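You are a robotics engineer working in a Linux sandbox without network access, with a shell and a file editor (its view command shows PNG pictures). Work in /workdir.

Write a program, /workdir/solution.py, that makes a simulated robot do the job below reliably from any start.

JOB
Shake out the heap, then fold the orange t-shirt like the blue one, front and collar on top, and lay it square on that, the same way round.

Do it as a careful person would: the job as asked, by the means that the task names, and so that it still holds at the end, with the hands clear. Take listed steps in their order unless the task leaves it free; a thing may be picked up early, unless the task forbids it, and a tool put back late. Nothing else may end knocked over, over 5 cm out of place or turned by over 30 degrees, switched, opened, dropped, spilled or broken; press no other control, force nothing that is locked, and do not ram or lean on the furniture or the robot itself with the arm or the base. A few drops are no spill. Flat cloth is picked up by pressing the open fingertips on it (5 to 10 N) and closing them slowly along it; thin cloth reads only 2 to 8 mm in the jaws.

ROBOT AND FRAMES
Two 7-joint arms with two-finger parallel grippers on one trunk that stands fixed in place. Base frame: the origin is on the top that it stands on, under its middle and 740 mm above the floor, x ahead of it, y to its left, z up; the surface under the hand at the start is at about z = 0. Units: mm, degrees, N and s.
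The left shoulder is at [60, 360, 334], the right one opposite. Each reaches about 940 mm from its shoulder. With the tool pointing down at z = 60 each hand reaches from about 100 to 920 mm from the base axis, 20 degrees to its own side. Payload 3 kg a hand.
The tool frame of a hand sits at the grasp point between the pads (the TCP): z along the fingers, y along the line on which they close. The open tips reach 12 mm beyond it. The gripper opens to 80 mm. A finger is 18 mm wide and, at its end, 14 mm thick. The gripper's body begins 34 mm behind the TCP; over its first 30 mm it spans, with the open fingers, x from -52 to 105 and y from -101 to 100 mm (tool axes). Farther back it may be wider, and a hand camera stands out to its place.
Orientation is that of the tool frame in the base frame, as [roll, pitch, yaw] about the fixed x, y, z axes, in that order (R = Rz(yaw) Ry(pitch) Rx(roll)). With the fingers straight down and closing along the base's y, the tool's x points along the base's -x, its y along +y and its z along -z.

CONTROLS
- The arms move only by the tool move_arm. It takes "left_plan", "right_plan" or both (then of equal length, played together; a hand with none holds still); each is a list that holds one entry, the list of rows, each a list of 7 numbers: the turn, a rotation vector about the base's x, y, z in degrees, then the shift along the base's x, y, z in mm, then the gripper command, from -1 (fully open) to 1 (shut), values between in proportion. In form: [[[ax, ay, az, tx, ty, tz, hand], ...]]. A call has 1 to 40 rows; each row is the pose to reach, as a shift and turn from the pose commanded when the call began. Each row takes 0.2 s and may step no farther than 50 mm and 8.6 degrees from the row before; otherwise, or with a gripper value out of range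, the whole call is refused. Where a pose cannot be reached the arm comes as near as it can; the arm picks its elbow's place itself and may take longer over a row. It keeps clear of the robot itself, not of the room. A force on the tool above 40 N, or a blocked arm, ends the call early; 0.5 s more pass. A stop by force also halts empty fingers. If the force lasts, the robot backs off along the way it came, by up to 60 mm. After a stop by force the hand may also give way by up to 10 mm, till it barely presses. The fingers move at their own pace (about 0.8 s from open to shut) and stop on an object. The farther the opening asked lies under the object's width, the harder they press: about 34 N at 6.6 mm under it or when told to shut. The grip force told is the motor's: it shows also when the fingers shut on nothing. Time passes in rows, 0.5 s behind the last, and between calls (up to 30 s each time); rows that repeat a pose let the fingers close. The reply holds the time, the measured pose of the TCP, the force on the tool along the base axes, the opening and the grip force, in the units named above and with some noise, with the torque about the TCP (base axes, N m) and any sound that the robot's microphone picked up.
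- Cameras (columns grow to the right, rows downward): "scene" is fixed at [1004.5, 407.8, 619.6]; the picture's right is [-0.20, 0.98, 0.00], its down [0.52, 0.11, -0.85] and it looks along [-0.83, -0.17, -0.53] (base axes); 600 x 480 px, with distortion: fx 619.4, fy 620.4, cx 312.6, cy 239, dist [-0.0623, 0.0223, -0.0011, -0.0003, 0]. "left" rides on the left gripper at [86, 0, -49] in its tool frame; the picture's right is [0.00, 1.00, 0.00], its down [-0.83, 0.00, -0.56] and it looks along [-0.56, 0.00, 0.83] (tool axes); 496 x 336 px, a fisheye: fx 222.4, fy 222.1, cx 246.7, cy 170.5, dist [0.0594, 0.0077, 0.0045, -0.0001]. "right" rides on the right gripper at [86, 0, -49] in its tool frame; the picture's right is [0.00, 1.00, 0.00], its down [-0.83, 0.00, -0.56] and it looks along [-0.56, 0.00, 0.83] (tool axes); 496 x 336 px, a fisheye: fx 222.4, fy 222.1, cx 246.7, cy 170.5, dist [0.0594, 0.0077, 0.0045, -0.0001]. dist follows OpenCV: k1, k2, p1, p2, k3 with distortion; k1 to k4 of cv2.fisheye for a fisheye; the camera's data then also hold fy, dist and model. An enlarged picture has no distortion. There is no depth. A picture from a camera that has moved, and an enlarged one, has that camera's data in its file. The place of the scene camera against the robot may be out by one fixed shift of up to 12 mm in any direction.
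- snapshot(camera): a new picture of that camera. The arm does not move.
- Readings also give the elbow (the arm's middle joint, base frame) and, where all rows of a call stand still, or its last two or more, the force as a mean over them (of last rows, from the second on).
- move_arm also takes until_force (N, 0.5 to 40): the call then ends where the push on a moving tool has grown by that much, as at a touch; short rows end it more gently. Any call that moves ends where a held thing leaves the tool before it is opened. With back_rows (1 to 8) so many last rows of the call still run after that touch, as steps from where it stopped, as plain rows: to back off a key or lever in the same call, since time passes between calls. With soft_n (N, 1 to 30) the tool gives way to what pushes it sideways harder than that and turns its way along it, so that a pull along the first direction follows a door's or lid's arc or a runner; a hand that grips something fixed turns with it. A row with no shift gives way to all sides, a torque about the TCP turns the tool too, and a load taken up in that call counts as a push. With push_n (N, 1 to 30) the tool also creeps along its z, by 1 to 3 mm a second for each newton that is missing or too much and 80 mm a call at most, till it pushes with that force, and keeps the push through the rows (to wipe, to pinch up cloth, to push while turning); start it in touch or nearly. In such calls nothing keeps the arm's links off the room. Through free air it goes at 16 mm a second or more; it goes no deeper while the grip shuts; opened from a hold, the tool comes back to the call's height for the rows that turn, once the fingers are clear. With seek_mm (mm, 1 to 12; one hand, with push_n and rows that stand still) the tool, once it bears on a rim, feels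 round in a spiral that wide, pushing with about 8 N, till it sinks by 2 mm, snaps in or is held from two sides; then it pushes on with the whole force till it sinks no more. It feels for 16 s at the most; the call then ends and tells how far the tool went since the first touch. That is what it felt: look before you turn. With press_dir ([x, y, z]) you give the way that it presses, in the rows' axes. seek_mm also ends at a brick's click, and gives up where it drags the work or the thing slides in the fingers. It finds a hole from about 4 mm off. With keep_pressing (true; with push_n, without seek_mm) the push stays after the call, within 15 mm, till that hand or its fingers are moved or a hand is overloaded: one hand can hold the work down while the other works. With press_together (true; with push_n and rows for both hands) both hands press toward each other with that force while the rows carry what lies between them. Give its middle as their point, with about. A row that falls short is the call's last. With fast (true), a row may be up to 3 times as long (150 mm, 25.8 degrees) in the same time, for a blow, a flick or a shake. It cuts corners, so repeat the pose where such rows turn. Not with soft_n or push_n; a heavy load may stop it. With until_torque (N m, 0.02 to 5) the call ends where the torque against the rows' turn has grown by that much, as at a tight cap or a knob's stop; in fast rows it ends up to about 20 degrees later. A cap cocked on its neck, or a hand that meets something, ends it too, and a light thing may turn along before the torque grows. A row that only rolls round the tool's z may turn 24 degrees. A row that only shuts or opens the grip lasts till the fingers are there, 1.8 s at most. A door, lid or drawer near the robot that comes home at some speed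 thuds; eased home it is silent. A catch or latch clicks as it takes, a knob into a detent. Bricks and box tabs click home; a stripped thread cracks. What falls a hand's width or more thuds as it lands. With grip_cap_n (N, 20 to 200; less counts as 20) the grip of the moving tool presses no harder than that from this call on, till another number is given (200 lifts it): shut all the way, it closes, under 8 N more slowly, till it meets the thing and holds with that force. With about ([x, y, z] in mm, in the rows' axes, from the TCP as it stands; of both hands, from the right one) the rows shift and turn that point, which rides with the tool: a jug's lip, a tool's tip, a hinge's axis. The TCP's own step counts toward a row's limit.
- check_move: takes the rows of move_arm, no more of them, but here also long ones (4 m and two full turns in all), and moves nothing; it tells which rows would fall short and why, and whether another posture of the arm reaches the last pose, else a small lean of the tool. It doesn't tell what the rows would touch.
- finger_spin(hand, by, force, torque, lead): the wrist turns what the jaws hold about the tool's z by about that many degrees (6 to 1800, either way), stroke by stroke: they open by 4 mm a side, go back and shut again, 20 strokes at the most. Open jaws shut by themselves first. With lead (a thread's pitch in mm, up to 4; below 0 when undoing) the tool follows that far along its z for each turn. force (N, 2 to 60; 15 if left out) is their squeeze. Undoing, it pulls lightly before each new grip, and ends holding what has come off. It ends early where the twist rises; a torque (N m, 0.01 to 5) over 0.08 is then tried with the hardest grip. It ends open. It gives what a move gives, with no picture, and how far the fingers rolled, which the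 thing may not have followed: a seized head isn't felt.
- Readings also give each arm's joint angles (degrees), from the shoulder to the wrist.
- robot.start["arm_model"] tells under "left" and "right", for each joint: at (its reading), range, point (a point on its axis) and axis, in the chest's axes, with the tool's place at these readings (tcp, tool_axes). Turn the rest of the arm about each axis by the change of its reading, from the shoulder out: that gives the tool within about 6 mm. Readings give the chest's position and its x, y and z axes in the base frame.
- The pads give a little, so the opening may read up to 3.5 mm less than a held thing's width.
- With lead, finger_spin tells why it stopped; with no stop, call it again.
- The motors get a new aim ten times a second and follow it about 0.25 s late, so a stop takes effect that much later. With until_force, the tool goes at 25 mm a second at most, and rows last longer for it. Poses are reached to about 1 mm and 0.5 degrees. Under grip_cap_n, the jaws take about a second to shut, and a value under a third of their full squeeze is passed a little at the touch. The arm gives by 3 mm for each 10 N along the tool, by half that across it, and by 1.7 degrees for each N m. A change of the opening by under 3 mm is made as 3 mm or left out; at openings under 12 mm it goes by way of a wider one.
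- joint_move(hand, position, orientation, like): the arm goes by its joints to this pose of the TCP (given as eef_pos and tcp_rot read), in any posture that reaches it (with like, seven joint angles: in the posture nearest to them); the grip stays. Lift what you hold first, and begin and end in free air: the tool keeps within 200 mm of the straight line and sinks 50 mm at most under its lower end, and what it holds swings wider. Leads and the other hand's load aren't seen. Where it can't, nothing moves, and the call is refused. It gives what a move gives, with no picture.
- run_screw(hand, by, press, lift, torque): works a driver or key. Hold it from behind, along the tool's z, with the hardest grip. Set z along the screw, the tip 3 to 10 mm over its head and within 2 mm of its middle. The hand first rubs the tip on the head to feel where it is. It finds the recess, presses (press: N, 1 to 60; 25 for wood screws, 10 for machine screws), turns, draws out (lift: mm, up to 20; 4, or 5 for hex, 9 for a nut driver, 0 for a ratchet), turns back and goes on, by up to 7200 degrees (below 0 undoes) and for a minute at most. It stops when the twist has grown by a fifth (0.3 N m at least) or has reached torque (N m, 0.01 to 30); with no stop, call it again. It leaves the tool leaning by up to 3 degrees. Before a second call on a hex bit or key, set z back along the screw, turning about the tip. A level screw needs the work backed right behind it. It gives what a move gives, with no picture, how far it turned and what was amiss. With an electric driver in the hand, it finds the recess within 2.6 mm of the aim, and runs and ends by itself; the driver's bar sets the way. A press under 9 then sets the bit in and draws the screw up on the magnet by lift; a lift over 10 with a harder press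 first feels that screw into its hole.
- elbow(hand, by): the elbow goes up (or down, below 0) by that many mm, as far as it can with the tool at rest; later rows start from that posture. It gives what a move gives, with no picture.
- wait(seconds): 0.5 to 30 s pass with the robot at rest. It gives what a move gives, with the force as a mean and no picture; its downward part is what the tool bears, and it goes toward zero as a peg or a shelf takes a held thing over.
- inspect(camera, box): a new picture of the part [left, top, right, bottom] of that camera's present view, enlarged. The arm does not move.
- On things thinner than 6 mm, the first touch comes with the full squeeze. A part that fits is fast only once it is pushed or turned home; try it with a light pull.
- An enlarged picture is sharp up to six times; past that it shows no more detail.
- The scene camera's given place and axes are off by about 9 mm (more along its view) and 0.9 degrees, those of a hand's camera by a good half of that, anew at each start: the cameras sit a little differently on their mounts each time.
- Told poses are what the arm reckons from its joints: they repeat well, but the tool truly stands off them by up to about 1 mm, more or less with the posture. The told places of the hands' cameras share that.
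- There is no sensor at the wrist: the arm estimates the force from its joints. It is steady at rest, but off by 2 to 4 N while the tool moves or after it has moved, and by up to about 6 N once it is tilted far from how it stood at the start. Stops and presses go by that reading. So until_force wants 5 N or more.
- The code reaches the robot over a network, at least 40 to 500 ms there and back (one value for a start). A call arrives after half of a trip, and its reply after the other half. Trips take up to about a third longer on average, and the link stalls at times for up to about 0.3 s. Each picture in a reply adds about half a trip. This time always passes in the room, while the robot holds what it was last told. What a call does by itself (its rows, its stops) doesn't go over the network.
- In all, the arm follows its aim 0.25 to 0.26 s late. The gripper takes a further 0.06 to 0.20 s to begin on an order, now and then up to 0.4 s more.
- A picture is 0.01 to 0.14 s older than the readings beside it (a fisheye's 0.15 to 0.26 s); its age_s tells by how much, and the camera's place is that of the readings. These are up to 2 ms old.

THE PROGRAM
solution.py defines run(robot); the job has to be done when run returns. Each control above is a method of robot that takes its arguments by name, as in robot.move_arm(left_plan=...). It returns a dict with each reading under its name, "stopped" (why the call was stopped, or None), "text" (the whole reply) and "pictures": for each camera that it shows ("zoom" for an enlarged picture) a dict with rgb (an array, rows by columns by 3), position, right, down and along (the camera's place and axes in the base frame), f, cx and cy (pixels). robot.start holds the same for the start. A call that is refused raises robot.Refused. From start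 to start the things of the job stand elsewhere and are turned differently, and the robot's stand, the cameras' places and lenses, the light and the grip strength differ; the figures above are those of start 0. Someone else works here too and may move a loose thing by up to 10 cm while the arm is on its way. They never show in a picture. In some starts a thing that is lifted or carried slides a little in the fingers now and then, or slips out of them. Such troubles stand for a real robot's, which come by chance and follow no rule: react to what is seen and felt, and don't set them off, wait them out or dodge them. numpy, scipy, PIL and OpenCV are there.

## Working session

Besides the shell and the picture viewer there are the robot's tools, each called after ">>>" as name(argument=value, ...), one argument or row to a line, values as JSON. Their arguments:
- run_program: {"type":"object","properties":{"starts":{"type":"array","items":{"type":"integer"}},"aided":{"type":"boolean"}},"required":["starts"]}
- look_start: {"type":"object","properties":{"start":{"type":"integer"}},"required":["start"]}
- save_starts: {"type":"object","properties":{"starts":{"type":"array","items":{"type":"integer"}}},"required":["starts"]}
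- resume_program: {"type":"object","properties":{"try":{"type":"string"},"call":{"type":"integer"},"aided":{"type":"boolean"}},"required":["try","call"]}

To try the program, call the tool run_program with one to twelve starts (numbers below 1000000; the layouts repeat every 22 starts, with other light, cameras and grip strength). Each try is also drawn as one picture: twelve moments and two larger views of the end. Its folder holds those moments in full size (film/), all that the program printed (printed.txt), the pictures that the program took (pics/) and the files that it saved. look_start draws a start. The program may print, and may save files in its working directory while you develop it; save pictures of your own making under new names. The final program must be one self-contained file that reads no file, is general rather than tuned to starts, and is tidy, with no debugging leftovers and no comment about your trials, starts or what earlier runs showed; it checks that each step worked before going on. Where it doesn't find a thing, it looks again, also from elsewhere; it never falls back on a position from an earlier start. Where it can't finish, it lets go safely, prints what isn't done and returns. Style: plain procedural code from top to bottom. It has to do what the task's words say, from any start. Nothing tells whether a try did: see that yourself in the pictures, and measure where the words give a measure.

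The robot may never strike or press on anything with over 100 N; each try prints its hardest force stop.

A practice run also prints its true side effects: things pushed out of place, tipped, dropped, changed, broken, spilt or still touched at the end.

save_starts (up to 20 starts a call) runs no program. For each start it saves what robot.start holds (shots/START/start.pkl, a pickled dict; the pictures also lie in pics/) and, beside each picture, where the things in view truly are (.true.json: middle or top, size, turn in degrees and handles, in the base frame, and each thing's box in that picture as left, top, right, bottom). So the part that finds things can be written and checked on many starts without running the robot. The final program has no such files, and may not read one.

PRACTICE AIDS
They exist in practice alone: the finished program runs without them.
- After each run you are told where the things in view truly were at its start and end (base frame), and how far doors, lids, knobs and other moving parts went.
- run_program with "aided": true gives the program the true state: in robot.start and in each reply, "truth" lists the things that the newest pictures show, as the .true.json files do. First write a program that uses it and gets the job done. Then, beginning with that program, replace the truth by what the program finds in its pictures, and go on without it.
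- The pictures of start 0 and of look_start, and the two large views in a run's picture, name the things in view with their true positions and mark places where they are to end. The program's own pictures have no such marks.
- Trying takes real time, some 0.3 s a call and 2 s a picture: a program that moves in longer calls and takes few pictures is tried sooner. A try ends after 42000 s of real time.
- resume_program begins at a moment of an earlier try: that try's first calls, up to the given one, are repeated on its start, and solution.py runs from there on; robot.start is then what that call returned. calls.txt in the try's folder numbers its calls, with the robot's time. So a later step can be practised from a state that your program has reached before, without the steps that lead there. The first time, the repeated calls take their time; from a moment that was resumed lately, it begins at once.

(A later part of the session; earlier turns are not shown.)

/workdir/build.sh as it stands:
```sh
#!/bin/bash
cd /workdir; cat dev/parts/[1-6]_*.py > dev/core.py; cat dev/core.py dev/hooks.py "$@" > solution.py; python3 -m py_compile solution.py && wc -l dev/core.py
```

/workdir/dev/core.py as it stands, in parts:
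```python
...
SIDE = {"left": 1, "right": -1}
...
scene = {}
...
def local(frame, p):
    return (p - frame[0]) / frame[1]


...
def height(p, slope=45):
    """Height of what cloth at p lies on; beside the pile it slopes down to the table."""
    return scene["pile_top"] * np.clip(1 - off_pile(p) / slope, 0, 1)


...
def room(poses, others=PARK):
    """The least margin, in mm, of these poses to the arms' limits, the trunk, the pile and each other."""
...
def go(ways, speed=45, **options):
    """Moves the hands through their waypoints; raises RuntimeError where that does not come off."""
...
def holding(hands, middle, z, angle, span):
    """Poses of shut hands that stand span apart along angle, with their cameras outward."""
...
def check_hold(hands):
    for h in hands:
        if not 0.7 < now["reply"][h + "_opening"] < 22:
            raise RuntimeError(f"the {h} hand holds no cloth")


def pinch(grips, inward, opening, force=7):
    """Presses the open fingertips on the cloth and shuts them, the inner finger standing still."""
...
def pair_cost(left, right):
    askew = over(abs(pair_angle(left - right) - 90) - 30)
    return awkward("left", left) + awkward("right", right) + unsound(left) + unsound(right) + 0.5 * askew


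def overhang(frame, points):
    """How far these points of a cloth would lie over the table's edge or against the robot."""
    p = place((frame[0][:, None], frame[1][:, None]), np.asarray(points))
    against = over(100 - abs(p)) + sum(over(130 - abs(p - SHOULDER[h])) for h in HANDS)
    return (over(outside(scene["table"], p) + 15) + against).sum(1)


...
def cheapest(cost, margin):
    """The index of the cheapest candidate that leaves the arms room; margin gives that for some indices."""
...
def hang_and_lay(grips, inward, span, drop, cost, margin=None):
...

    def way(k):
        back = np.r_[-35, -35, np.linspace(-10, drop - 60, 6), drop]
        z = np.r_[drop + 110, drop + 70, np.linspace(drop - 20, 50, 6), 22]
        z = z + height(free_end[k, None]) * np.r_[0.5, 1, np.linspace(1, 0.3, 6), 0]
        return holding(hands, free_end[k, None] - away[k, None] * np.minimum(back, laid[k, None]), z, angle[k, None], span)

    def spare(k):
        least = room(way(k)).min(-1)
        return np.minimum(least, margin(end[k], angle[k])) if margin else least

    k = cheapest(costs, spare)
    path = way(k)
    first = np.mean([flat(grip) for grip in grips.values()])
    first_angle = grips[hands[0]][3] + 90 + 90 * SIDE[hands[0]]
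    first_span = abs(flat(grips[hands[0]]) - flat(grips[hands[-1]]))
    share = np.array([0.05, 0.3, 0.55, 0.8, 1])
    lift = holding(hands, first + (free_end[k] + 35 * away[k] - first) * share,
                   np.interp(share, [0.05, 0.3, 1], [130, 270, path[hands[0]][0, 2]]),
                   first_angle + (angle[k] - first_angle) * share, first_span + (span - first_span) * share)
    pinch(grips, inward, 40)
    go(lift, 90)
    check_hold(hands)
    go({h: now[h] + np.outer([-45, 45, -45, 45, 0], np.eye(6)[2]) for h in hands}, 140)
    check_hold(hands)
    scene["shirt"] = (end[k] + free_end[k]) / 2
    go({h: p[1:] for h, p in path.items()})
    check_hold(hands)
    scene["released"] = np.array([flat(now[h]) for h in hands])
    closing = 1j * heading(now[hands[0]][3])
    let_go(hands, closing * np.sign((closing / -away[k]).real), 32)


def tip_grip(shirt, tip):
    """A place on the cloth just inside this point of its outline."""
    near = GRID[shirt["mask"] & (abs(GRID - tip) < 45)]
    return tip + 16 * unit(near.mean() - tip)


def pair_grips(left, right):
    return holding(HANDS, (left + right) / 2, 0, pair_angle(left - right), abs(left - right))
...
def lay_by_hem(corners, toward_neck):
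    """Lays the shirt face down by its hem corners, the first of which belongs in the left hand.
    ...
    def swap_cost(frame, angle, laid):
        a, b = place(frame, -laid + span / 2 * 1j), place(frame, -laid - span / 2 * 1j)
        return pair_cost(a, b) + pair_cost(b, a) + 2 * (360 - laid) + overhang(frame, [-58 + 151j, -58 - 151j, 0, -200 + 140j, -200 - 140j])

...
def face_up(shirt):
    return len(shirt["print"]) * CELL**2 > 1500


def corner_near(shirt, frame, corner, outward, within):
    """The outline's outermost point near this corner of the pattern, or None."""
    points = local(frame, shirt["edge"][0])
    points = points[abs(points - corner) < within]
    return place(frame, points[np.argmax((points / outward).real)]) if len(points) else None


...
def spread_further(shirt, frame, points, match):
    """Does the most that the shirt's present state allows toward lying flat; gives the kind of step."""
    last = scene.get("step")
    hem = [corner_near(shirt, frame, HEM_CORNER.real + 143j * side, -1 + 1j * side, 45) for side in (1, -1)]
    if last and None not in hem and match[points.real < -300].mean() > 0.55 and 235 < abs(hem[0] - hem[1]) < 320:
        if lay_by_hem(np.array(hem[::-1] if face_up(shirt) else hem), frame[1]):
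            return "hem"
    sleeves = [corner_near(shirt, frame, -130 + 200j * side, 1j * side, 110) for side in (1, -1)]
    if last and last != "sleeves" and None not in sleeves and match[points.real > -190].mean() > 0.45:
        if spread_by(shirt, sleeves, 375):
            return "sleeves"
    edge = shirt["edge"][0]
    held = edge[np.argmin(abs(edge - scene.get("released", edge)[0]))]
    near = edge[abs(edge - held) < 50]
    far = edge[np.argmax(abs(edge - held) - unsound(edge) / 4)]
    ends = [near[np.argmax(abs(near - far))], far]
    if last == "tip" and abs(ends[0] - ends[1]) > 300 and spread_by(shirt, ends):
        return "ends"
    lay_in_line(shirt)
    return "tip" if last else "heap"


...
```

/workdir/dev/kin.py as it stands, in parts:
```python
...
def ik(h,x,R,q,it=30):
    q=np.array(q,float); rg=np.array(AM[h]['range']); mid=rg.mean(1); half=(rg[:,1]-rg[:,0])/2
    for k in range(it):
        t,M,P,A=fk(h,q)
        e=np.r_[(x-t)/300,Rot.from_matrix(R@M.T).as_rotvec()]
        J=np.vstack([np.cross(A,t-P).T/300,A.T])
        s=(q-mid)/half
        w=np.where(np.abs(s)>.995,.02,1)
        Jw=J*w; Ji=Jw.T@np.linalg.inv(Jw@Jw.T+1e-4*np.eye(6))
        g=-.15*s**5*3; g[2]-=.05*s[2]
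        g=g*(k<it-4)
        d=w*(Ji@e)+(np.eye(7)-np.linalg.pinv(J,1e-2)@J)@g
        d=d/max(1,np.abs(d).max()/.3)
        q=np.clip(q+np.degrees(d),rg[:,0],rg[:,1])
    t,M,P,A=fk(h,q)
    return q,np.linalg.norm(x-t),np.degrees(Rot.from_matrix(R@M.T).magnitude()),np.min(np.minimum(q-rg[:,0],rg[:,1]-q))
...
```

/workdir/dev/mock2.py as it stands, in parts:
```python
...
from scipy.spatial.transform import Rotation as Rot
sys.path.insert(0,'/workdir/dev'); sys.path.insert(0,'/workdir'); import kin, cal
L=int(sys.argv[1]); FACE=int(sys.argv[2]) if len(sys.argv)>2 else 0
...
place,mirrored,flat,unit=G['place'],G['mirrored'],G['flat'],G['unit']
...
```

```bash
cd /workdir; cat > dev/ed.py <<'E'
def sub(f,a,b):
    f='/workdir/dev/parts/'+f if not f.startswith('/') else f
    import glob; f=glob.glob(f+'*')[0]
    s=open(f).read(); assert s.count(a)==1,(f,a,s.count(a)); open(f,'w').write(s.replace(a,b))
def between(f,a,b,new):
    import glob; f=glob.glob('/workdir/dev/parts/'+f+'*')[0]
    s=open(f).read(); assert s.count(a)==1,(a,s.count(a)); i=s.index(a); j=s.index(b,i+1) if b else len(s); open(f,'w').write(s[:i]+new+s[j:])
E
sed -i 's/g=-.15\*s\*\*5\*3; g\[2\]-=.05\*s\[2\]/g=-.15*s**5*3; g[6]=0; g[2]-=.05*s[2]/' dev/kin.py
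python3 - <<'E'
import sys; sys.path.insert(0,'/workdir/dev'); from ed import *
between('5','    def way(k):','    scene["released"]','''    first = np.mean([flat(grip) for grip in grips.values()])
    first_angle = grips[hands[0]][3] + 90 + 90 * SIDE[hands[0]]
    first_span = abs(flat(grips[hands[0]]) - flat(grips[hands[-1]]))
    top = drop + 115
    share = np.r_[0.05, 0.3, 0.55, 0.8, [1] * 14]
    back = np.r_[[-35] * 11, np.linspace(-10, drop - 60, 6), drop]
    z = np.r_[130, np.linspace(270, top, 4), top - 45, top + 45, top - 45, top + 45, top,
              drop + 70, np.linspace(drop - 20, 50, 6), 22]
    on_pile = np.r_[[0] * 10, 1, np.linspace(1, 0.3, 6), 0]
    lift, shake, lay = slice(5), slice(5, 10), slice(10, None)

    def way(k):
        middle = free_end[k, None] - away[k, None] * np.minimum(back, laid[k, None])
        return holding(hands, first + (middle - first) * share, z + height(free_end[k, None]) * on_pile,
                       first_angle + (angle[k, None] - first_angle) * share, first_span + (span - first_span) * share)

    def spare(k):
        least = room(way(k)).min(-1)
        return np.minimum(least, margin(end[k], angle[k])) if margin else least

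    k = cheapest(costs, spare)
    pinch(grips, inward, 40)
    for part, speed in ((lift, 90), (shake, 140), (lay, 48)):
        go({h: p[part] for h, p in way(k).items()}, speed)
        check_hold(hands)
    scene["shirt"] = (end[k] + free_end[k]) / 2
''')
sub('5','pair_cost(a, b) + pair_cost(b, a) + 2 * (360 - laid) + overhang(frame, [-58 + 151j, -58 - 151j, 0, -200 + 140j, -200 - 140j])',
 'pair_cost(a, b) + pair_cost(b, a) + 8 * (360 - laid) + overhang(frame, [-58 + 151j, -58 - 151j, 0, -200 + 140j, -200 - 140j])')
between('5','    hem = [corner_near','    sleeves = [','''    hem = [corner_near(shirt, frame, -300 + 143j * side, -1 + 1j * side, 110) for side in (1, -1)]
    if last and None not in hem and abs(local(frame, hem[0]) - local(frame, hem[1]) - 280j) < 55:
        lower, shoulders = match[points.real < -300].mean(), match[points.real > -56].mean()
        if (lower > 0.55 or shoulders > 0.6 and last == "hem") and lay_by_hem(np.array(hem[::-1] if face_up(shirt) else hem), frame[1]):
            return "hem"
''')
E
./build.sh; for a in "3 1" "1 1"; do python3 dev/mock2.py $a | cut -c1-200; done
```

```text
1096 dev/core.py
survey t=9 (181.8733318505338+153.87789145907473j) ('(393,16)@-119', 41, [449.0, 257.0, 257.0, 431.0], [[7.4, 1.0, -2.3, 0.0, -0.2, 0.1], [1.3, 5.5, -8.1, -0.2, -0.6, -0.8]])
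   pile (393,16)@-120
L1 t=13 real=5 call=None step=None mid (190,154) area 26 print 0 whole True
   fit (97,296)@164 all 0.14 hem 0.00 top 0.25 shoulders 0.18
   pinch t=21 l[151, 72, 17, -105, 0] op 4
   release t=30 l[304, -219, 22, -90, 0] op 4
L2 t=35 real=6 call=None step=heap mid (330,-6) area 35 print 0 whole True
   fit (424,-237)@-87 all 0.20 hem 0.35 top 0.03 shoulders 0.00
   pinch t=44 l[362, 153, 21, -90, 0] op 4
   release t=53 l[328, -189, 22, -90, 0] op 4
L3 t=57 real=7 call=None step=tip mid (335,26) area 35 print 0 whole True
   fit (451,-196)@-82 all 0.20 hem 0.36 top 0.03 shoulders 0.00
   pinch t=65 l[354, 192, 17, -96, 0] op 4 r[311, -188, 17, 84, 0] op 4
   release t=73 l[433, 229, 22, -74, 0] op 4 r[539, -151, 22, 106, 0] op 4
L4 t=77 real=8 call=None step=ends mid (363,12) area 85 print 5956 whole True
   fit (582,67)@16 all 0.60 hem 1.00 top 0.28 shoulders 0.00
step broken off: no place to lay the shirt
   put_down t=77 l[430, 400, 320, -45, 0] op 80.0 r[330, 59, 462, 105, -22] op 80.0 []
L5 t=81 real=10 call=None step=ends mid (363,11) area 85 print 6081 whole True
   fit (582,66)@16 all 0.61 hem 1.00 top 0.28 shoulders 0.00
step broken off: no place to lay the shirt
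   put_down t=81 l[406, -32, 462, -45, -22] op 80.0 r[430, -400, 320, 45, 0] op 80.0 []
L6 t=83 real=11 call=None step=ends mid (363,11) area 85 print 6081 whole True
   fit (582,66)@16 all 0.61 hem 1.00 top 0.28 shoulders 0.00
step broken off: no place to lay the shirt
   put_down t=83 l[406, -32, 462, -45, -22] op 80.0 r[430, -400, 320, 45, 0] op 80.0 []
L7 t=85 real=13 call=None step=ends mid (363,11) area 85 print 6081 whole True
   fit (582,66)@16 all 0.61 hem 1.00 top 0.28 shoulders 0.00
step broken off: no place to lay the shirt
   put_down t=85 l[406, -32, 462, -45, -22] op 80.0 r[430, -400, 320, 45, 0] op 80.0 []
L8 t=87 real=15 call=None step=ends mid (363,11) area 85 print 6081 whole True
   fit (582,66)@16 all 0.61 hem 1.00 top 0.28 shoulders 0.00
   pinch t=95 l[226, 98, 17, -74, 0] op 4 r[296, -146, 17, 106, 0] op 4
   release t=104 l[508, 134, 22, -198, 0] op 4 r[261, 214, 22, -18, 0] op 4
step broken off: no room for the move
   put_down t=104 l[508, 134, 22, -198, 0] op 4 r[261, 214, 22, -18, 0] op 4 []
!! call 43 gap 3 pole 90 
L9 t=119 real=17 call=None step=ends mid (340,45) area 97 print 5988 whole True
   fit (289,-117)@-108 all 0.59 hem 0.09 top 0.76 shoulders 1.00
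   pinch t=129 l[174, 62, 17, -22, 0] op 4 r[478, -64, 17, 158, 0] op 4
   release t=137 l[392, 280, 22, -63, 0] op 4 r[564, -53, 22, 117, 0] op 4
L10 t=141 real=18 call=None step=sleeves mid (369,53) area 86 print 6012 whole True
   fit (567,160)@27 all 0.64 hem 1.00 top 0.35 shoulders 0.00
step broken off: no place to lay the shirt
   put_down t=141 l[380, -6, 462, -60, -22] op 80.0 r[430, -400, 320, 45, 0] op 80.0 []
L11 t=144 real=20 call=None step=sleeves mid (369,53) area 86 print 5938 whole True
   fit (567,160)@27 all 0.64 hem 1.00 top 0.35 shoulders 0.00
   pinch t=154 l[211, 120, 17, -63, -4] op 4 r[326, -107, 17, 117, 0] op 4
   release t=162 l[246, -232, 22, 17, 0] op 4 r[496, -156, 22, 197, 0] op 4
!! call 65 gap -6 pole 139 
!! call 66 gap -3 pole 139 
L12 t=174 real=22 call=None step=hem mid (319,-40) area 104 print 5994 whole True
   fit (268,137)@107 all 0.76 hem 0.61 top 0.77 shoulders 1.00
   pinch t=184 l[448, 103, 58, -154, 0] op 4 r[149, -44, 17, 26, 0] op 4
   release t=193 l[430, 215, 22, -72, 0] op 4 r[544, -142, 22, 108, 0] op 4
L13 t=197 real=23 call=None step=sleeves mid (364,7) area 85 print 5994 whole True
   fit (582,68)@18 all 0.61 hem 1.00 top 0.29 shoulders 0.00
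   pinch t=205 l[226, 83, 17, -71, 0] op 4 r[306, -157, 17, 109, 0] op 4
   release t=213 l[256, -238, 22, 15, 0] op 4 r[506, -170, 22, 195, 0] op 4
!! call 86 gap -1 pole 147 
!! call 87 gap -0 pole 147 
L14 t=225 real=26 call=None step=hem mid (331,-45) area 102 print 6038 whole True
   fit (288,129)@106 all 0.72 hem 0.51 top 0.76 shoulders 1.00
!! call 94 gap 180 pole -2 
   pinch t=235 l[467, 91, 58, -157, 0] op 4 r[163, -38, 17, 23, 0] op 4
   release t=244 l[385, 262, 22, -61, 0] op 4 r[564, -68, 22, 119, 0] op 4
L15 t=248 real=26 call=None step=sleeves mid (366,40) area 88 print 5931 whole True
   fit (562,145)@29 all 0.64 hem 1.00 top 0.34 shoulders 0.00
   pinch t=255 l[208, 94, 17, -61, 0] op 4 r[332, -127, 17, 119, 0] op 4
   release t=264 l[244, -194, 22, 16, 0] op 4 r[494, -120, 22, 196, 0] op 4
!! call 107 gap -5 pole 128 
!! call 108 gap 5 pole 128 
L16 t=275 real=29 call=None step=hem mid (329,-29) area 96 print 5906 whole True
   fit (285,136)@106 all 0.60 hem 0.10 top 0.77 shoulders 1.00
   pinch t=286 l[471, -78, 17, -155, 0] op 4 r[242, -187, 17, 25, -16] op 4
   release t=294 l[437, 112, 52, -83, 0] op 4 r[469, -145, 22, 97, 0] op 4
L17 t=298 real=30 call=None step=hem mid (354,-27) area 78 print 6094 whole True
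   fit (214,-46)@-173 all 0.50 hem 0.00 top 0.76 shoulders 1.00
   pinch t=308 l[432, 110, 44, -83, 0] op 4 r[458, -100, 17, 97, 0] op 4
   release t=315 l[182, 116, 22, -83, -8] op 4 r[212, -132, 22, 97, -8] op 4
L18 t=319 real=31 call=None step=hem mid (288,3) area 77 print 0 whole True
   fit (426,20)@7 all 0.52 hem 0.00 top 0.76 shoulders 1.00
   pinch t=327 l[306, 159, 17, -173, 0] op 4
   release t=329 l[314, 59, 63, -173, 0] op 4
   pinch t=338 r[343, -143, 17, 7, 0] op 4
   release t=340 r[327, -43, 71, 7, 0] op 4
L19 t=345 real=31 call=None step=sleeves in mid (285,3) area 47 print 0 whole True
   widths [[87, 89, 88], [87, 88, 89]] (425,20)@7
   pinch t=352 l[379, 87, 58, -83, 10] op 4 r[396, -56, 58, 97, 10] op 4
   pile (393,16)@-120
   release t=362 l[305, 5, 81, -30, 10] op 4 r[430, -66, 81, 150, 10] op 4
L20 t=367 real=32 call=None step=folded mid (394,18) area 32 print 5944 whole True
   folded ('(-1,0)@-0', 1) size 198 174
The orange t-shirt lies folded on the blue one.
end t=367 real=32

survey t=9 (383.3316677770375-395.4968909615812j) ('(186,-559)@148', 43, [371.0, 257.0, 405.0, 700.0], [[1.2, 0.6, -12.5, -0.0, 0.5, 0.1], [0.3, 4.3, 5.2, -0.3, -0.4, -0.2]])
   pile (187,-559)@148
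L1 t=13 real=6 call=None step=None mid (386,-391) area 26 print 0 whole True
   fit (293,-249)@164 all 0.14 hem 0.00 top 0.25 shoulders 0.18
   pinch t=22 r[465, -373, 17, 30, 0] op 4
   release t=31 r[362, -469, 22, 90, 0] op 4
L2 t=35 real=7 call=None step=heap mid (384,-255) area 35 print 0 whole True
   fit (483,-485)@-86 all 0.19 hem 0.34 top 0.03 shoulders 0.00
   pinch t=43 r[413, -97, 17, 90, 0] op 4
   release t=52 r[230, -73, 22, 90, 0] op 4
L3 t=56 real=8 call=None step=tip mid (308,-273) area 35 print 0 whole True
   fit (116,-111)@120 all 0.20 hem 0.35 top 0.03 shoulders 0.00
   pinch t=64 l[212, -75, 17, -74, 0] op 4 r[318, -443, 17, 106, 12] op 4
   release t=72 l[221, -112, 22, -67, 0] op 4 r[379, -474, 22, 113, 0] op 4
L4 t=77 real=9 call=None step=ends mid (409,-245) area 91 print 6038 whole True
   fit (208,-333)@-157 all 0.72 hem 1.00 top 0.49 shoulders 0.00
   pinch t=84 l[462, -83, 17, -66, 0] op 4 r[565, -317, 17, 114, 0] op 4
   release t=92 l[286, -109, 22, -74, 0] op 4 r[359, -361, 22, 106, 0] op 4
L5 t=96 real=9 call=None step=hem mid (417,-208) area 80 print 0 whole True
   fit (555,-167)@16 all 0.53 hem 0.00 top 0.76 shoulders 1.00
   pinch t=105 r[415, -51, 17, 16, 0] op 4
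   release t=107 r[438, -144, 30, 16, 0] op 4
   pinch t=115 r[500, -342, 17, 16, 0] op 4
   release t=117 r[469, -249, 30, 16, 0] op 4
L6 t=121 real=10 call=None step=sleeves in mid (413,-209) area 50 print 0 whole True
   widths [[89, 87, 89], [88, 88, 91]] (556,-167)@16
   pinch t=129 l[499, -108, 17, -74, 10] op 4 r[539, -247, 17, 106, 10] op 4
   pile (187,-556)@148
   release t=138 l[336, 36, 40, -117, 10] op 4 r[270, -92, 40, 63, 10] op 4
L7 t=143 real=11 call=None step=folded mid (353,-53) area 32 print 5962 whole True
   folded ('(131,-513)@6', 523) size 196 173
step broken off: the pile is out of reach
   put_down t=143 l[430, 400, 320, -45, 0] op 80.0 r[381, 1, 462, 60, -22] op 80.0 []
L8 t=145 real=11 call=None step=folded mid (353,-53) area 32 print 5962 whole True
   folded ('(131,-513)@6', 523) size 196 173
step broken off: the pile is out of reach
   put_down t=145 l[430, 400, 320, -45, 0] op 80.0 r[381, 1, 462, 60, -22] op 80.0 []
L9 t=147 real=12 call=None step=folded mid (353,-53) area 32 print 5962 whole True
   folded ('(131,-513)@6', 523) size 196 173
step broken off: the pile is out of reach
   put_down t=147 l[430, 400, 320, -45, 0] op 80.0 r[381, 1, 462, 60, -22] op 80.0 []
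L10 t=149 real=12 call=None step=folded mid (353,-53) area 32 print 5962 whole True
   folded ('(131,-513)@6', 523) size 196 173
step broken off: the pile is out of reach
   put_down t=149 l[430, 400, 320, -45, 0] op 80.0 r[381, 1, 462, 60, -22] op 80.0 []
L11 t=151 real=12 call=None step=folded mid (353,-53) area 32 print 5962 whole True
   folded ('(131,-513)@6', 523) size 196 173
step broken off: the pile is out of reach
   put_down t=151 l[430, 400, 320, -45, 0] op 80.0 r[381, 1, 462, 60, -22] op 80.0 []
L12 t=153 real=12 call=None step=folded mid (353,-53) area 32 print 5962 whole True
   folded ('(131,-513)@6', 523) size 196 173
step broken off: the pile is out of reach
   put_down t=153 l[430, 400, 320, -45, 0] op 80.0 r[381, 1, 462, 60, -22] op 80.0 []
L13 t=155 real=13 call=None step=folded mid (353,-53) area 32 print 5962 whole True
   folded ('(131,-513)@6', 523) size 196 173
step broken off: the pile is out of reach
   put_down t=155 l[430, 400, 320, -45, 0] op 80.0 r[381, 1, 462, 60, -22] op 80.0 []
L14 t=157 real=13 call=None step=folded mid (353,-53) area 32 print 5962 whole True
   folded ('(131,-513)@6', 523) size 196 173
step broken off: the pile is out of reach
   put_down t=157 l[430, 400, 320, -45, 0] op 80.0 r[381, 1, 462, 60, -22] op 80.0 []
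L15 t=159 real=13 call=None step=folded mid (353,-53) area 32 print 5962 whole True
   folded ('(131,-513)@6', 523) size 196 173
step broken off: the pile is out of reach
   put_down t=159 l[430, 400, 320, -45, 0] op 80.0 r[381, 1, 462, 60, -22] op 80.0 []
L16 t=161 real=14 call=None step=folded mid (353,-53) area 32 print 5962 whole True
   folded ('(131,-513)@6', 523) size 196 173
step broken off: the pile is out of reach
   put_down t=161 l[430, 400, 320, -45, 0] op 80.0 r[381, 1, 462, 60, -22] op 80.0 []
L17 t=163 real=14 call=None step=folded mid (353,-53) area 32 print 5962 whole True
   folded ('(131,-513)@6', 523) size 196 173
step broken off: the pile is out of reach
   put_down t=163 l[430, 400, 320, -45, 0] op 80.0 r[381, 1, 462, 60, -22] op 80.0 []
L18 t=165 real=14 call=None step=folded mid (353,-53) area 32 print 5962 whole True
   folded ('(131,-513)@6', 523) size 196 173
step broken off: the pile is out of reach
   put_down t=165 l[430, 400, 320, -45, 0] op 80.0 r[381, 1, 462, 60, -22] op 80.0 []
L19 t=167 real=15 call=None step=folded mid (353,-53) area 32 print 5962 whole True
   folded ('(131,-513)@6', 523) size 196 173
step broken off: the pile is out of reach
   put_down t=167 l[430, 400, 320, -45, 0] op 80.0 r[381, 1, 462, 60, -22] op 80.0 []
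L20 t=169 real=15 call=None step=folded mid (353,-53) area 32 print 5962 whole True
   folded ('(131,-513)@6', 523) size 196 173
step broken off: the pile is out of reach
   put_down t=169 l[430, 400, 320, -45, 0] op 80.0 r[381, 1, 462, 60, -22] op 80.0 []
L21 t=171 real=15 call=None step=folded mid (353,-53) area 32 print 5962 whole True
   folded ('(131,-513)@6', 523) size 196 173
step broken off: the pile is out of reach
   put_down t=171 l[430, 400, 320, -45, 0] op 80.0 r[381, 1, 462, 60, -22] op 80.0 []
L22 t=173 real=15 call=None step=folded mid (353,-53) area 32 print 5962 whole True
   folded ('(131,-513)@6', 523) size 196 173
step broken off: the pile is out of reach
   put_down t=173 l[430, 400, 320, -45, 0] op 80.0 r[381, 1, 462, 60, -22] op 80.0 []
L23 t=175 real=15 call=None step=folded mid (353,-53) area 32 print 5962 whole True
   folded ('(131,-513)@6', 523) size 196 173
step broken off: the pile is out of reach
   put_down t=175 l[430, 400, 320, -45, 0] op 80.0 r[381, 1, 462, 60, -22] op 80.0 []
L24 t=177 real=16 call=None step=folded mid (353,-53) area 32 print 5962 whole True
   folded ('(131,-513)@6', 523) size 196 173
step broken off: the pile is out of reach
   put_down t=177 l[430, 400, 320, -45, 0] op 80.0 r[381, 1, 462, 60, -22] op 80.0 []
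Not done: the orange t-shirt does not lie neatly folded on the blue one.
end t=179 real=16
```

```bash
cd /workdir; ls; ls dev dev/parts runs; cat build.sh; cat dev/ed.py
```

```text
__pycache__
build.sh
dev
lib0.py
pics
runs
shots
show.sh
show2.sh
solution.py
start0
dev:
base.py
c5.py
c6.py
cal.py
cal2.py
core.py
e1.py
e10.py
e11.py
e12.py
e13.py
e2.py
e3.py
e4.py
e5.py
e6.py
e7.py
e8.py
e9.py
ed.py
hooks.py
kin.py
mock.py
mock2.py
parts
pile.py
scenes.pkl
t1.py
tab.py
tab2.py
x1.py

dev/parts:
1_head.py
2_arms.py
3_sight.py
4_cloth.py
5_spread.py
6_fold.py

runs:
002_start1
003_start0
004_start10
004_start32
005_start10
005_start120
005_start32
005_start54
005_start76
005_start98
006_start10
006_start120
006_start142
006_start164
006_start186
006_start208
006_start230
006_start252
006_start32
006_start54
006_start76
006_start98
007_start0
007_start1
007_start10
007_start12
007_start14
007_start19
007_start2
007_start3
007_start5
007_start6
007_start7
007_start9
008_start186
009_start186
010_start186
011_start186
012_start186
013_start186
014_start186
015_start186
016_start186
017_start186
018_start0
#!/bin/bash
cd /workdir; cat dev/parts/[1-6]_*.py > dev/core.py; cat dev/core.py dev/hooks.py "$@" > solution.py; python3 -m py_compile solution.py && wc -l dev/core.py
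def sub(f,a,b):
    f='/workdir/dev/parts/'+f if not f.startswith('/') else f
    import glob; f=glob.glob(f+'*')[0]
    s=open(f).read(); assert s.count(a)==1,(f,a,s.count(a)); open(f,'w').write(s.replace(a,b))
def between(f,a,b,new):
    import glob; f=glob.glob('/workdir/dev/parts/'+f+'*')[0]
    s=open(f).read(); assert s.count(a)==1,(a,s.count(a)); i=s.index(a); j=s.index(b,i+1) if b else len(s); open(f,'w').write(s[:i]+new+s[j:])
```

```bash
cd /workdir; cat dev/parts/1_head.py dev/parts/2_arms.py
```

```text
"""Shakes out the orange t-shirt, folds it like the blue one and lays it square on that.

The shirt is hung from a tip, spread by two ends, then laid face down by its hem. Its sleeves are
folded in, it is lifted by the shoulders and laid onto the pile in an S, front and collar on top.
Every step is chosen from a new picture, so a step that failed is simply done again.

Places on the table are complex numbers, x + iy in mm. A frame is a pair (origin, direction).
A pose of a hand is [x, y, z, yaw, tilt, opening]: at yaw 0 the fingers point down and close along
y, and tilt lowers the camera's side.
"""
import cv2
import numpy as np
from scipy.optimize import least_squares
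from scipy.spatial import ConvexHull
from scipy.spatial.transform import Rotation

HANDS = ("left", "right")
SIDE = {"left": 1, "right": -1}
SHOULDER = {"left": 60 + 360j, "right": 60 - 360j}
SHOULDER_Z, UPPER_ARM, FOREARM = 334, 327, 393
CAMERA = np.array([86.0, 0, -49])
PARK = {h: np.array([430, 400 * SIDE[h], 320, -45 * SIDE[h], 0, 80.0]) for h in HANDS}
# Balls (x, y, z, radius) that enclose a hand, in its tool frame, and the trunk, in the base frame.
HAND_BALLS = np.array([[0, y, -68, 36] for y in (-70, -35, 0, 35, 70)]
                      + [[0, 0, z, r] for z, r in ((-120, 50), (-165, 52), (-207, 58), (-245, 52))]
                      + [[86, 0, -52, 27], [0, 30, -15, 20], [0, -30, -15, 20]], float)
TRUNK_BALLS = np.array([[0, 0, z, 55 if z < 160 else 25] for z in range(30, 800, 55)], float)
UNDERSIDE = np.array([[x, y, -34] for x in (-25, 25) for y in (-90, 90)] + [[100, 0, -34]], float)

# Half outlines: the real part runs toward the collar, the imaginary part to the side.
SHIRT = [-15, 52j, -58 + 151j, -132 + 215j, -183 + 174j, -169 + 138j, -372 + 143j]
FOLDED = [87, 94 + 43j, 64 + 84j, -84 + 77j, -95]
COLLAR = np.array([70 - 50j, 55 - 39j, 44 - 25j, 38, 44 + 25j, 55 + 39j, 70 + 50j])
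HEM_CORNER, PRINT_SPOT = -372 + 143j, -145
FOLD_LINE = 86
ROUNDS = 24

CELL = 2.5
GRID = np.arange(-100, 950, CELL)[:, None] + 1j * np.arange(-850, 850, CELL)

now = {}
scene = {}


# ---------------------------------------------------------------- plane geometry

def unit(v):
    return v / (np.abs(v) + 1e-9)


def heading(degrees):
    return np.exp(1j * np.radians(degrees))


def pair_angle(v):
    """Direction of v in degrees, counted so that 90 (from the right hand to the left) is the middle."""
    return (np.angle(v, deg=True) + 90) % 360 - 90


def over(x):
    return np.maximum(x, 0)


def place(frame, local):
    return frame[0] + frame[1] * local


def local(frame, p):
    return (p - frame[0]) / frame[1]


def in_space(p, z):
    return np.stack(np.broadcast_arrays(np.real(p), np.imag(p), z), -1)


def flat(xy):
    return xy[..., 0] + 1j * xy[..., 1]


def mirrored(half):
    half = np.array(half, complex)
    return np.r_[half, half[half.imag > 0][::-1].conj()]


def convex_sides(corners):
    sides = ConvexHull(np.c_[corners.real, corners.imag]).equations
    return flat(sides), -sides[:, 2]


def outside(sides, p):
    """How far p lies outside a convex shape (below 0: inside)."""
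    return ((np.asarray(p)[..., None] * sides[0].conj()).real - sides[1]).max(-1)


def off_pile(p):
    return outside(convex_sides(place(scene["pile"], mirrored(FOLDED))), p)


def height(p, slope=45):
    """Height of what cloth at p lies on; beside the pile it slopes down to the table."""
    return scene["pile_top"] * np.clip(1 - off_pile(p) / slope, 0, 1)


# ---------------------------------------------------------------- the arms

def pose(p, z, yaw, tilt, opening):
    return np.stack(np.broadcast_arrays(np.real(p), np.imag(p), z, yaw, tilt, opening), -1).astype(float)


def tool_axes(poses):
    yaw, tilt = heading(poses[..., 3]), heading(poses[..., 4])
    return np.stack([in_space(-yaw * tilt.real, -tilt.imag), in_space(1j * yaw, 0),
                     in_space(yaw * tilt.imag, -tilt.real)], -2)


def length(v):
    return np.linalg.norm(v, axis=-1, keepdims=True) + 1e-9


def across(v, axis):
    v = v - (v * axis).sum(-1, keepdims=True) * axis
    return v / length(v)


def wrist(h, poses):
    """The wrist's middle, as seen from the shoulder."""
    fingers = tool_axes(poses)[..., 2, :]
    flange = poses[..., :3] - 210 * fingers - in_space(SHOULDER[h], SHOULDER_Z)
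    return flange - 88 * across(flange, fingers)


def leaned(h, poses):
    """The poses, tilted about the closing axis just enough to keep the wrist off its shoulder."""
    extra = np.array([0] + [s * t for t in range(2, 25, 2) for s in (-1, 1)])
    tried, tilt = poses[..., None, :] + extra[:, None] * np.eye(6)[4], poses[..., 4:5]
    tried[..., 4] = np.clip(tried[..., 4], np.minimum(tilt, -22), np.maximum(tilt, 12))
    best = np.minimum(length(wrist(h, tried)), 228).argmax(-2)
    return np.take_along_axis(tried, best[..., None], -2)[..., 0, :]


def arm_balls(h, poses):
    w = wrist(h, poses)
    reach = length(w)
    along = (UPPER_ARM**2 + reach**2 - FOREARM**2) / (2 * reach)
    elbow = w / reach * along + across(np.eye(3)[2], w / reach) * np.sqrt(over(UPPER_ARM**2 - along**2))
    links = [elbow + (w - elbow) * k for k in np.linspace(0, 1, 6)] + [elbow * k for k in (0, 0.35, 0.7)]
    links += [0 * w - [0, 0, down] for down in (90, 180, 270)]
    centres = np.concatenate([poses[..., None, :3] + HAND_BALLS[:, :3] @ tool_axes(poses),
                              np.stack(links, -2) + in_space(SHOULDER[h], SHOULDER_Z)], -2)
    return centres, np.r_[HAND_BALLS[:, 3], [66] * 9, 80, 80, 90]


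def clearance(a, b):
    apart = np.linalg.norm(a[0][..., :, None, :] - b[0][..., None, :, :], axis=-1)
    return (apart - a[1][:, None] - b[1]).min((-1, -2))


def room(poses, others=PARK):
    """The least margin, in mm, of these poses to the arms' limits, the trunk, the pile and each other."""
    poses = {h: leaned(h, p) for h, p in poses.items()}
    balls = {h: arm_balls(h, poses.get(h, others[h])) for h in HANDS}
    margins = [clearance(balls["left"], balls["right"])]
    for h, p in poses.items():
        reach = length(wrist(h, p))[..., 0]
        twist = SIDE[h] * (np.angle(flat(p) - SHOULDER[h], deg=True) - p[..., 3]) - 45
        margins += [2 * (reach - 212), 708 - reach, 3 * (158 - abs(twist)),
                    clearance(balls[h], (TRUNK_BALLS[:, :3], TRUNK_BALLS[:, 3])) - 8]
        if "pile" in scene:
            low = p[..., None, :3] + UNDERSIDE @ tool_axes(p)
            margins.append(10 * (low[..., 2] - height(flat(low), 5)).min(-1))
    return np.min(np.broadcast_arrays(*margins), 0)


def note(reply):
    now["reply"] = reply
    for h in HANDS:
        now["turn", h] = Rotation.from_euler("xyz", reply[h + "_tcp_rot"], degrees=True)
        side, closing = now["turn", h].as_matrix().T[:2]
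        middle = -90 * SIDE[h]
        yaw = (np.angle(flat(closing) / 1j, deg=True) - middle + 180) % 360 - 180 + middle
        opening = now[h][5] if h in now else 80
        now[h] = np.array([*reply[h + "_eef_pos"], yaw, -np.degrees(np.arcsin(side[2])), opening])


def rows_through(ways, speed):
    """Rows from the present poses through the waypoints, in steps of at most speed mm."""
    stops = {h: np.vstack([now[h], way]) for h, way in ways.items()}
    legs = np.array([np.diff(s, axis=0) for s in stops.values()])
    need = np.maximum(length(legs[..., :3]) / speed, length(legs[..., 3:5]) / (speed / 6.5))
    counts = np.ceil(need.max(0)[:, 0]).astype(int)
    rows = {}
    for h, s in stops.items():
        rows[h] = np.vstack([np.linspace(a, b, n + 1)[1:] for a, b, n in zip(s, s[1:], counts)])
        rows[h][:, 5] = np.repeat(s[1:, 5], counts)
    return rows


def go(ways, speed=45, **options):
    """Moves the hands through their waypoints; raises RuntimeError where that does not come off."""
    rows = rows_through({h: leaned(h, np.array(way, ndmin=2)) for h, way in ways.items()}, speed)
    if room(rows, now).min() < min(-6, room({h: now[h] for h in rows}, now) - 1):
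        raise RuntimeError("no room for the move")
    for first in range(0, len(next(iter(rows.values()))), 40):
        part = {h: r[first:first + 40] for h, r in rows.items()}
        plans = {}
        for h, r in part.items():
            turns = Rotation.from_matrix(tool_axes(r).transpose(0, 2, 1)) * now["turn", h].inv()
            plan = np.c_[turns.as_rotvec(degrees=True), r[:, :3] - now[h][:3], 1 - r[:, 5] / 40]
            plans[h + "_plan"] = [plan.tolist()]
        note(now["robot"].move_arm(**plans, **options, fast=speed > 50))
        for h, r in part.items():
            now[h][5] = r[-1, 5]
        if now["reply"]["stopped"]:
            raise RuntimeError(now["reply"]["stopped"])
        if any(abs(flat(now[h]) - flat(r[-1])) > 12 for h, r in part.items()):
            raise RuntimeError("a hand fell short")


def arc(h, start, goal):
    """Waypoints round the arm's own shoulder, well above the table."""
    way = np.linspace(start, goal, 2 + int(length((goal - start)[:4])[0] / 90))
    ends = flat(np.array([start, goal])) - SHOULDER[h]
    radius = np.maximum(np.linspace(*abs(ends), len(way)), 320)
    p = SHOULDER[h] + radius * np.exp(1j * np.linspace(*np.angle(ends), len(way)))
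    return np.vstack([pose(p, np.maximum(way[:, 2], 170), way[:, 3], way[:, 4], goal[5])[1:-1], goal])


def travel(goals):
    """Takes the empty hands to these poses, together or one after the other. A hand with none parks."""
    goals = {h: leaned(h, goals.get(h, PARK[h])) for h in HANDS}
    ways = {h: arc(h, now[h], goals[h]) for h in HANDS if length((goals[h] - now[h])[:5]) > 8}
    if not ways:
        return
    count = max(map(len, ways.values()))
    together = {h: np.array([np.interp(np.linspace(0, len(w), count + 1)[1:], range(len(w) + 1), column)
                             for column in np.vstack([now[h], w]).T]).T for h, w in ways.items()}
    if room(together, now).min() > 5:
        return go(together, 120)
    for first, second in (HANDS, HANDS[::-1]):
        if first in ways and room({first: ways[first]}, now).min() > 5:
            if second not in ways or room({second: ways[second]}, goals).min() > 5:
                go({first: ways[first]}, 120)
                return go({second: ways[second]}, 120) if second in ways else None
    for h in sorted(HANDS, key=lambda h: -room({h: arc(h, now[h], PARK[h])}, now).min()):
        go({h: arc(h, now[h], PARK[h])}, 120)
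    for h in HANDS:
        go({h: arc(h, now[h], goals[h])}, 120)
```

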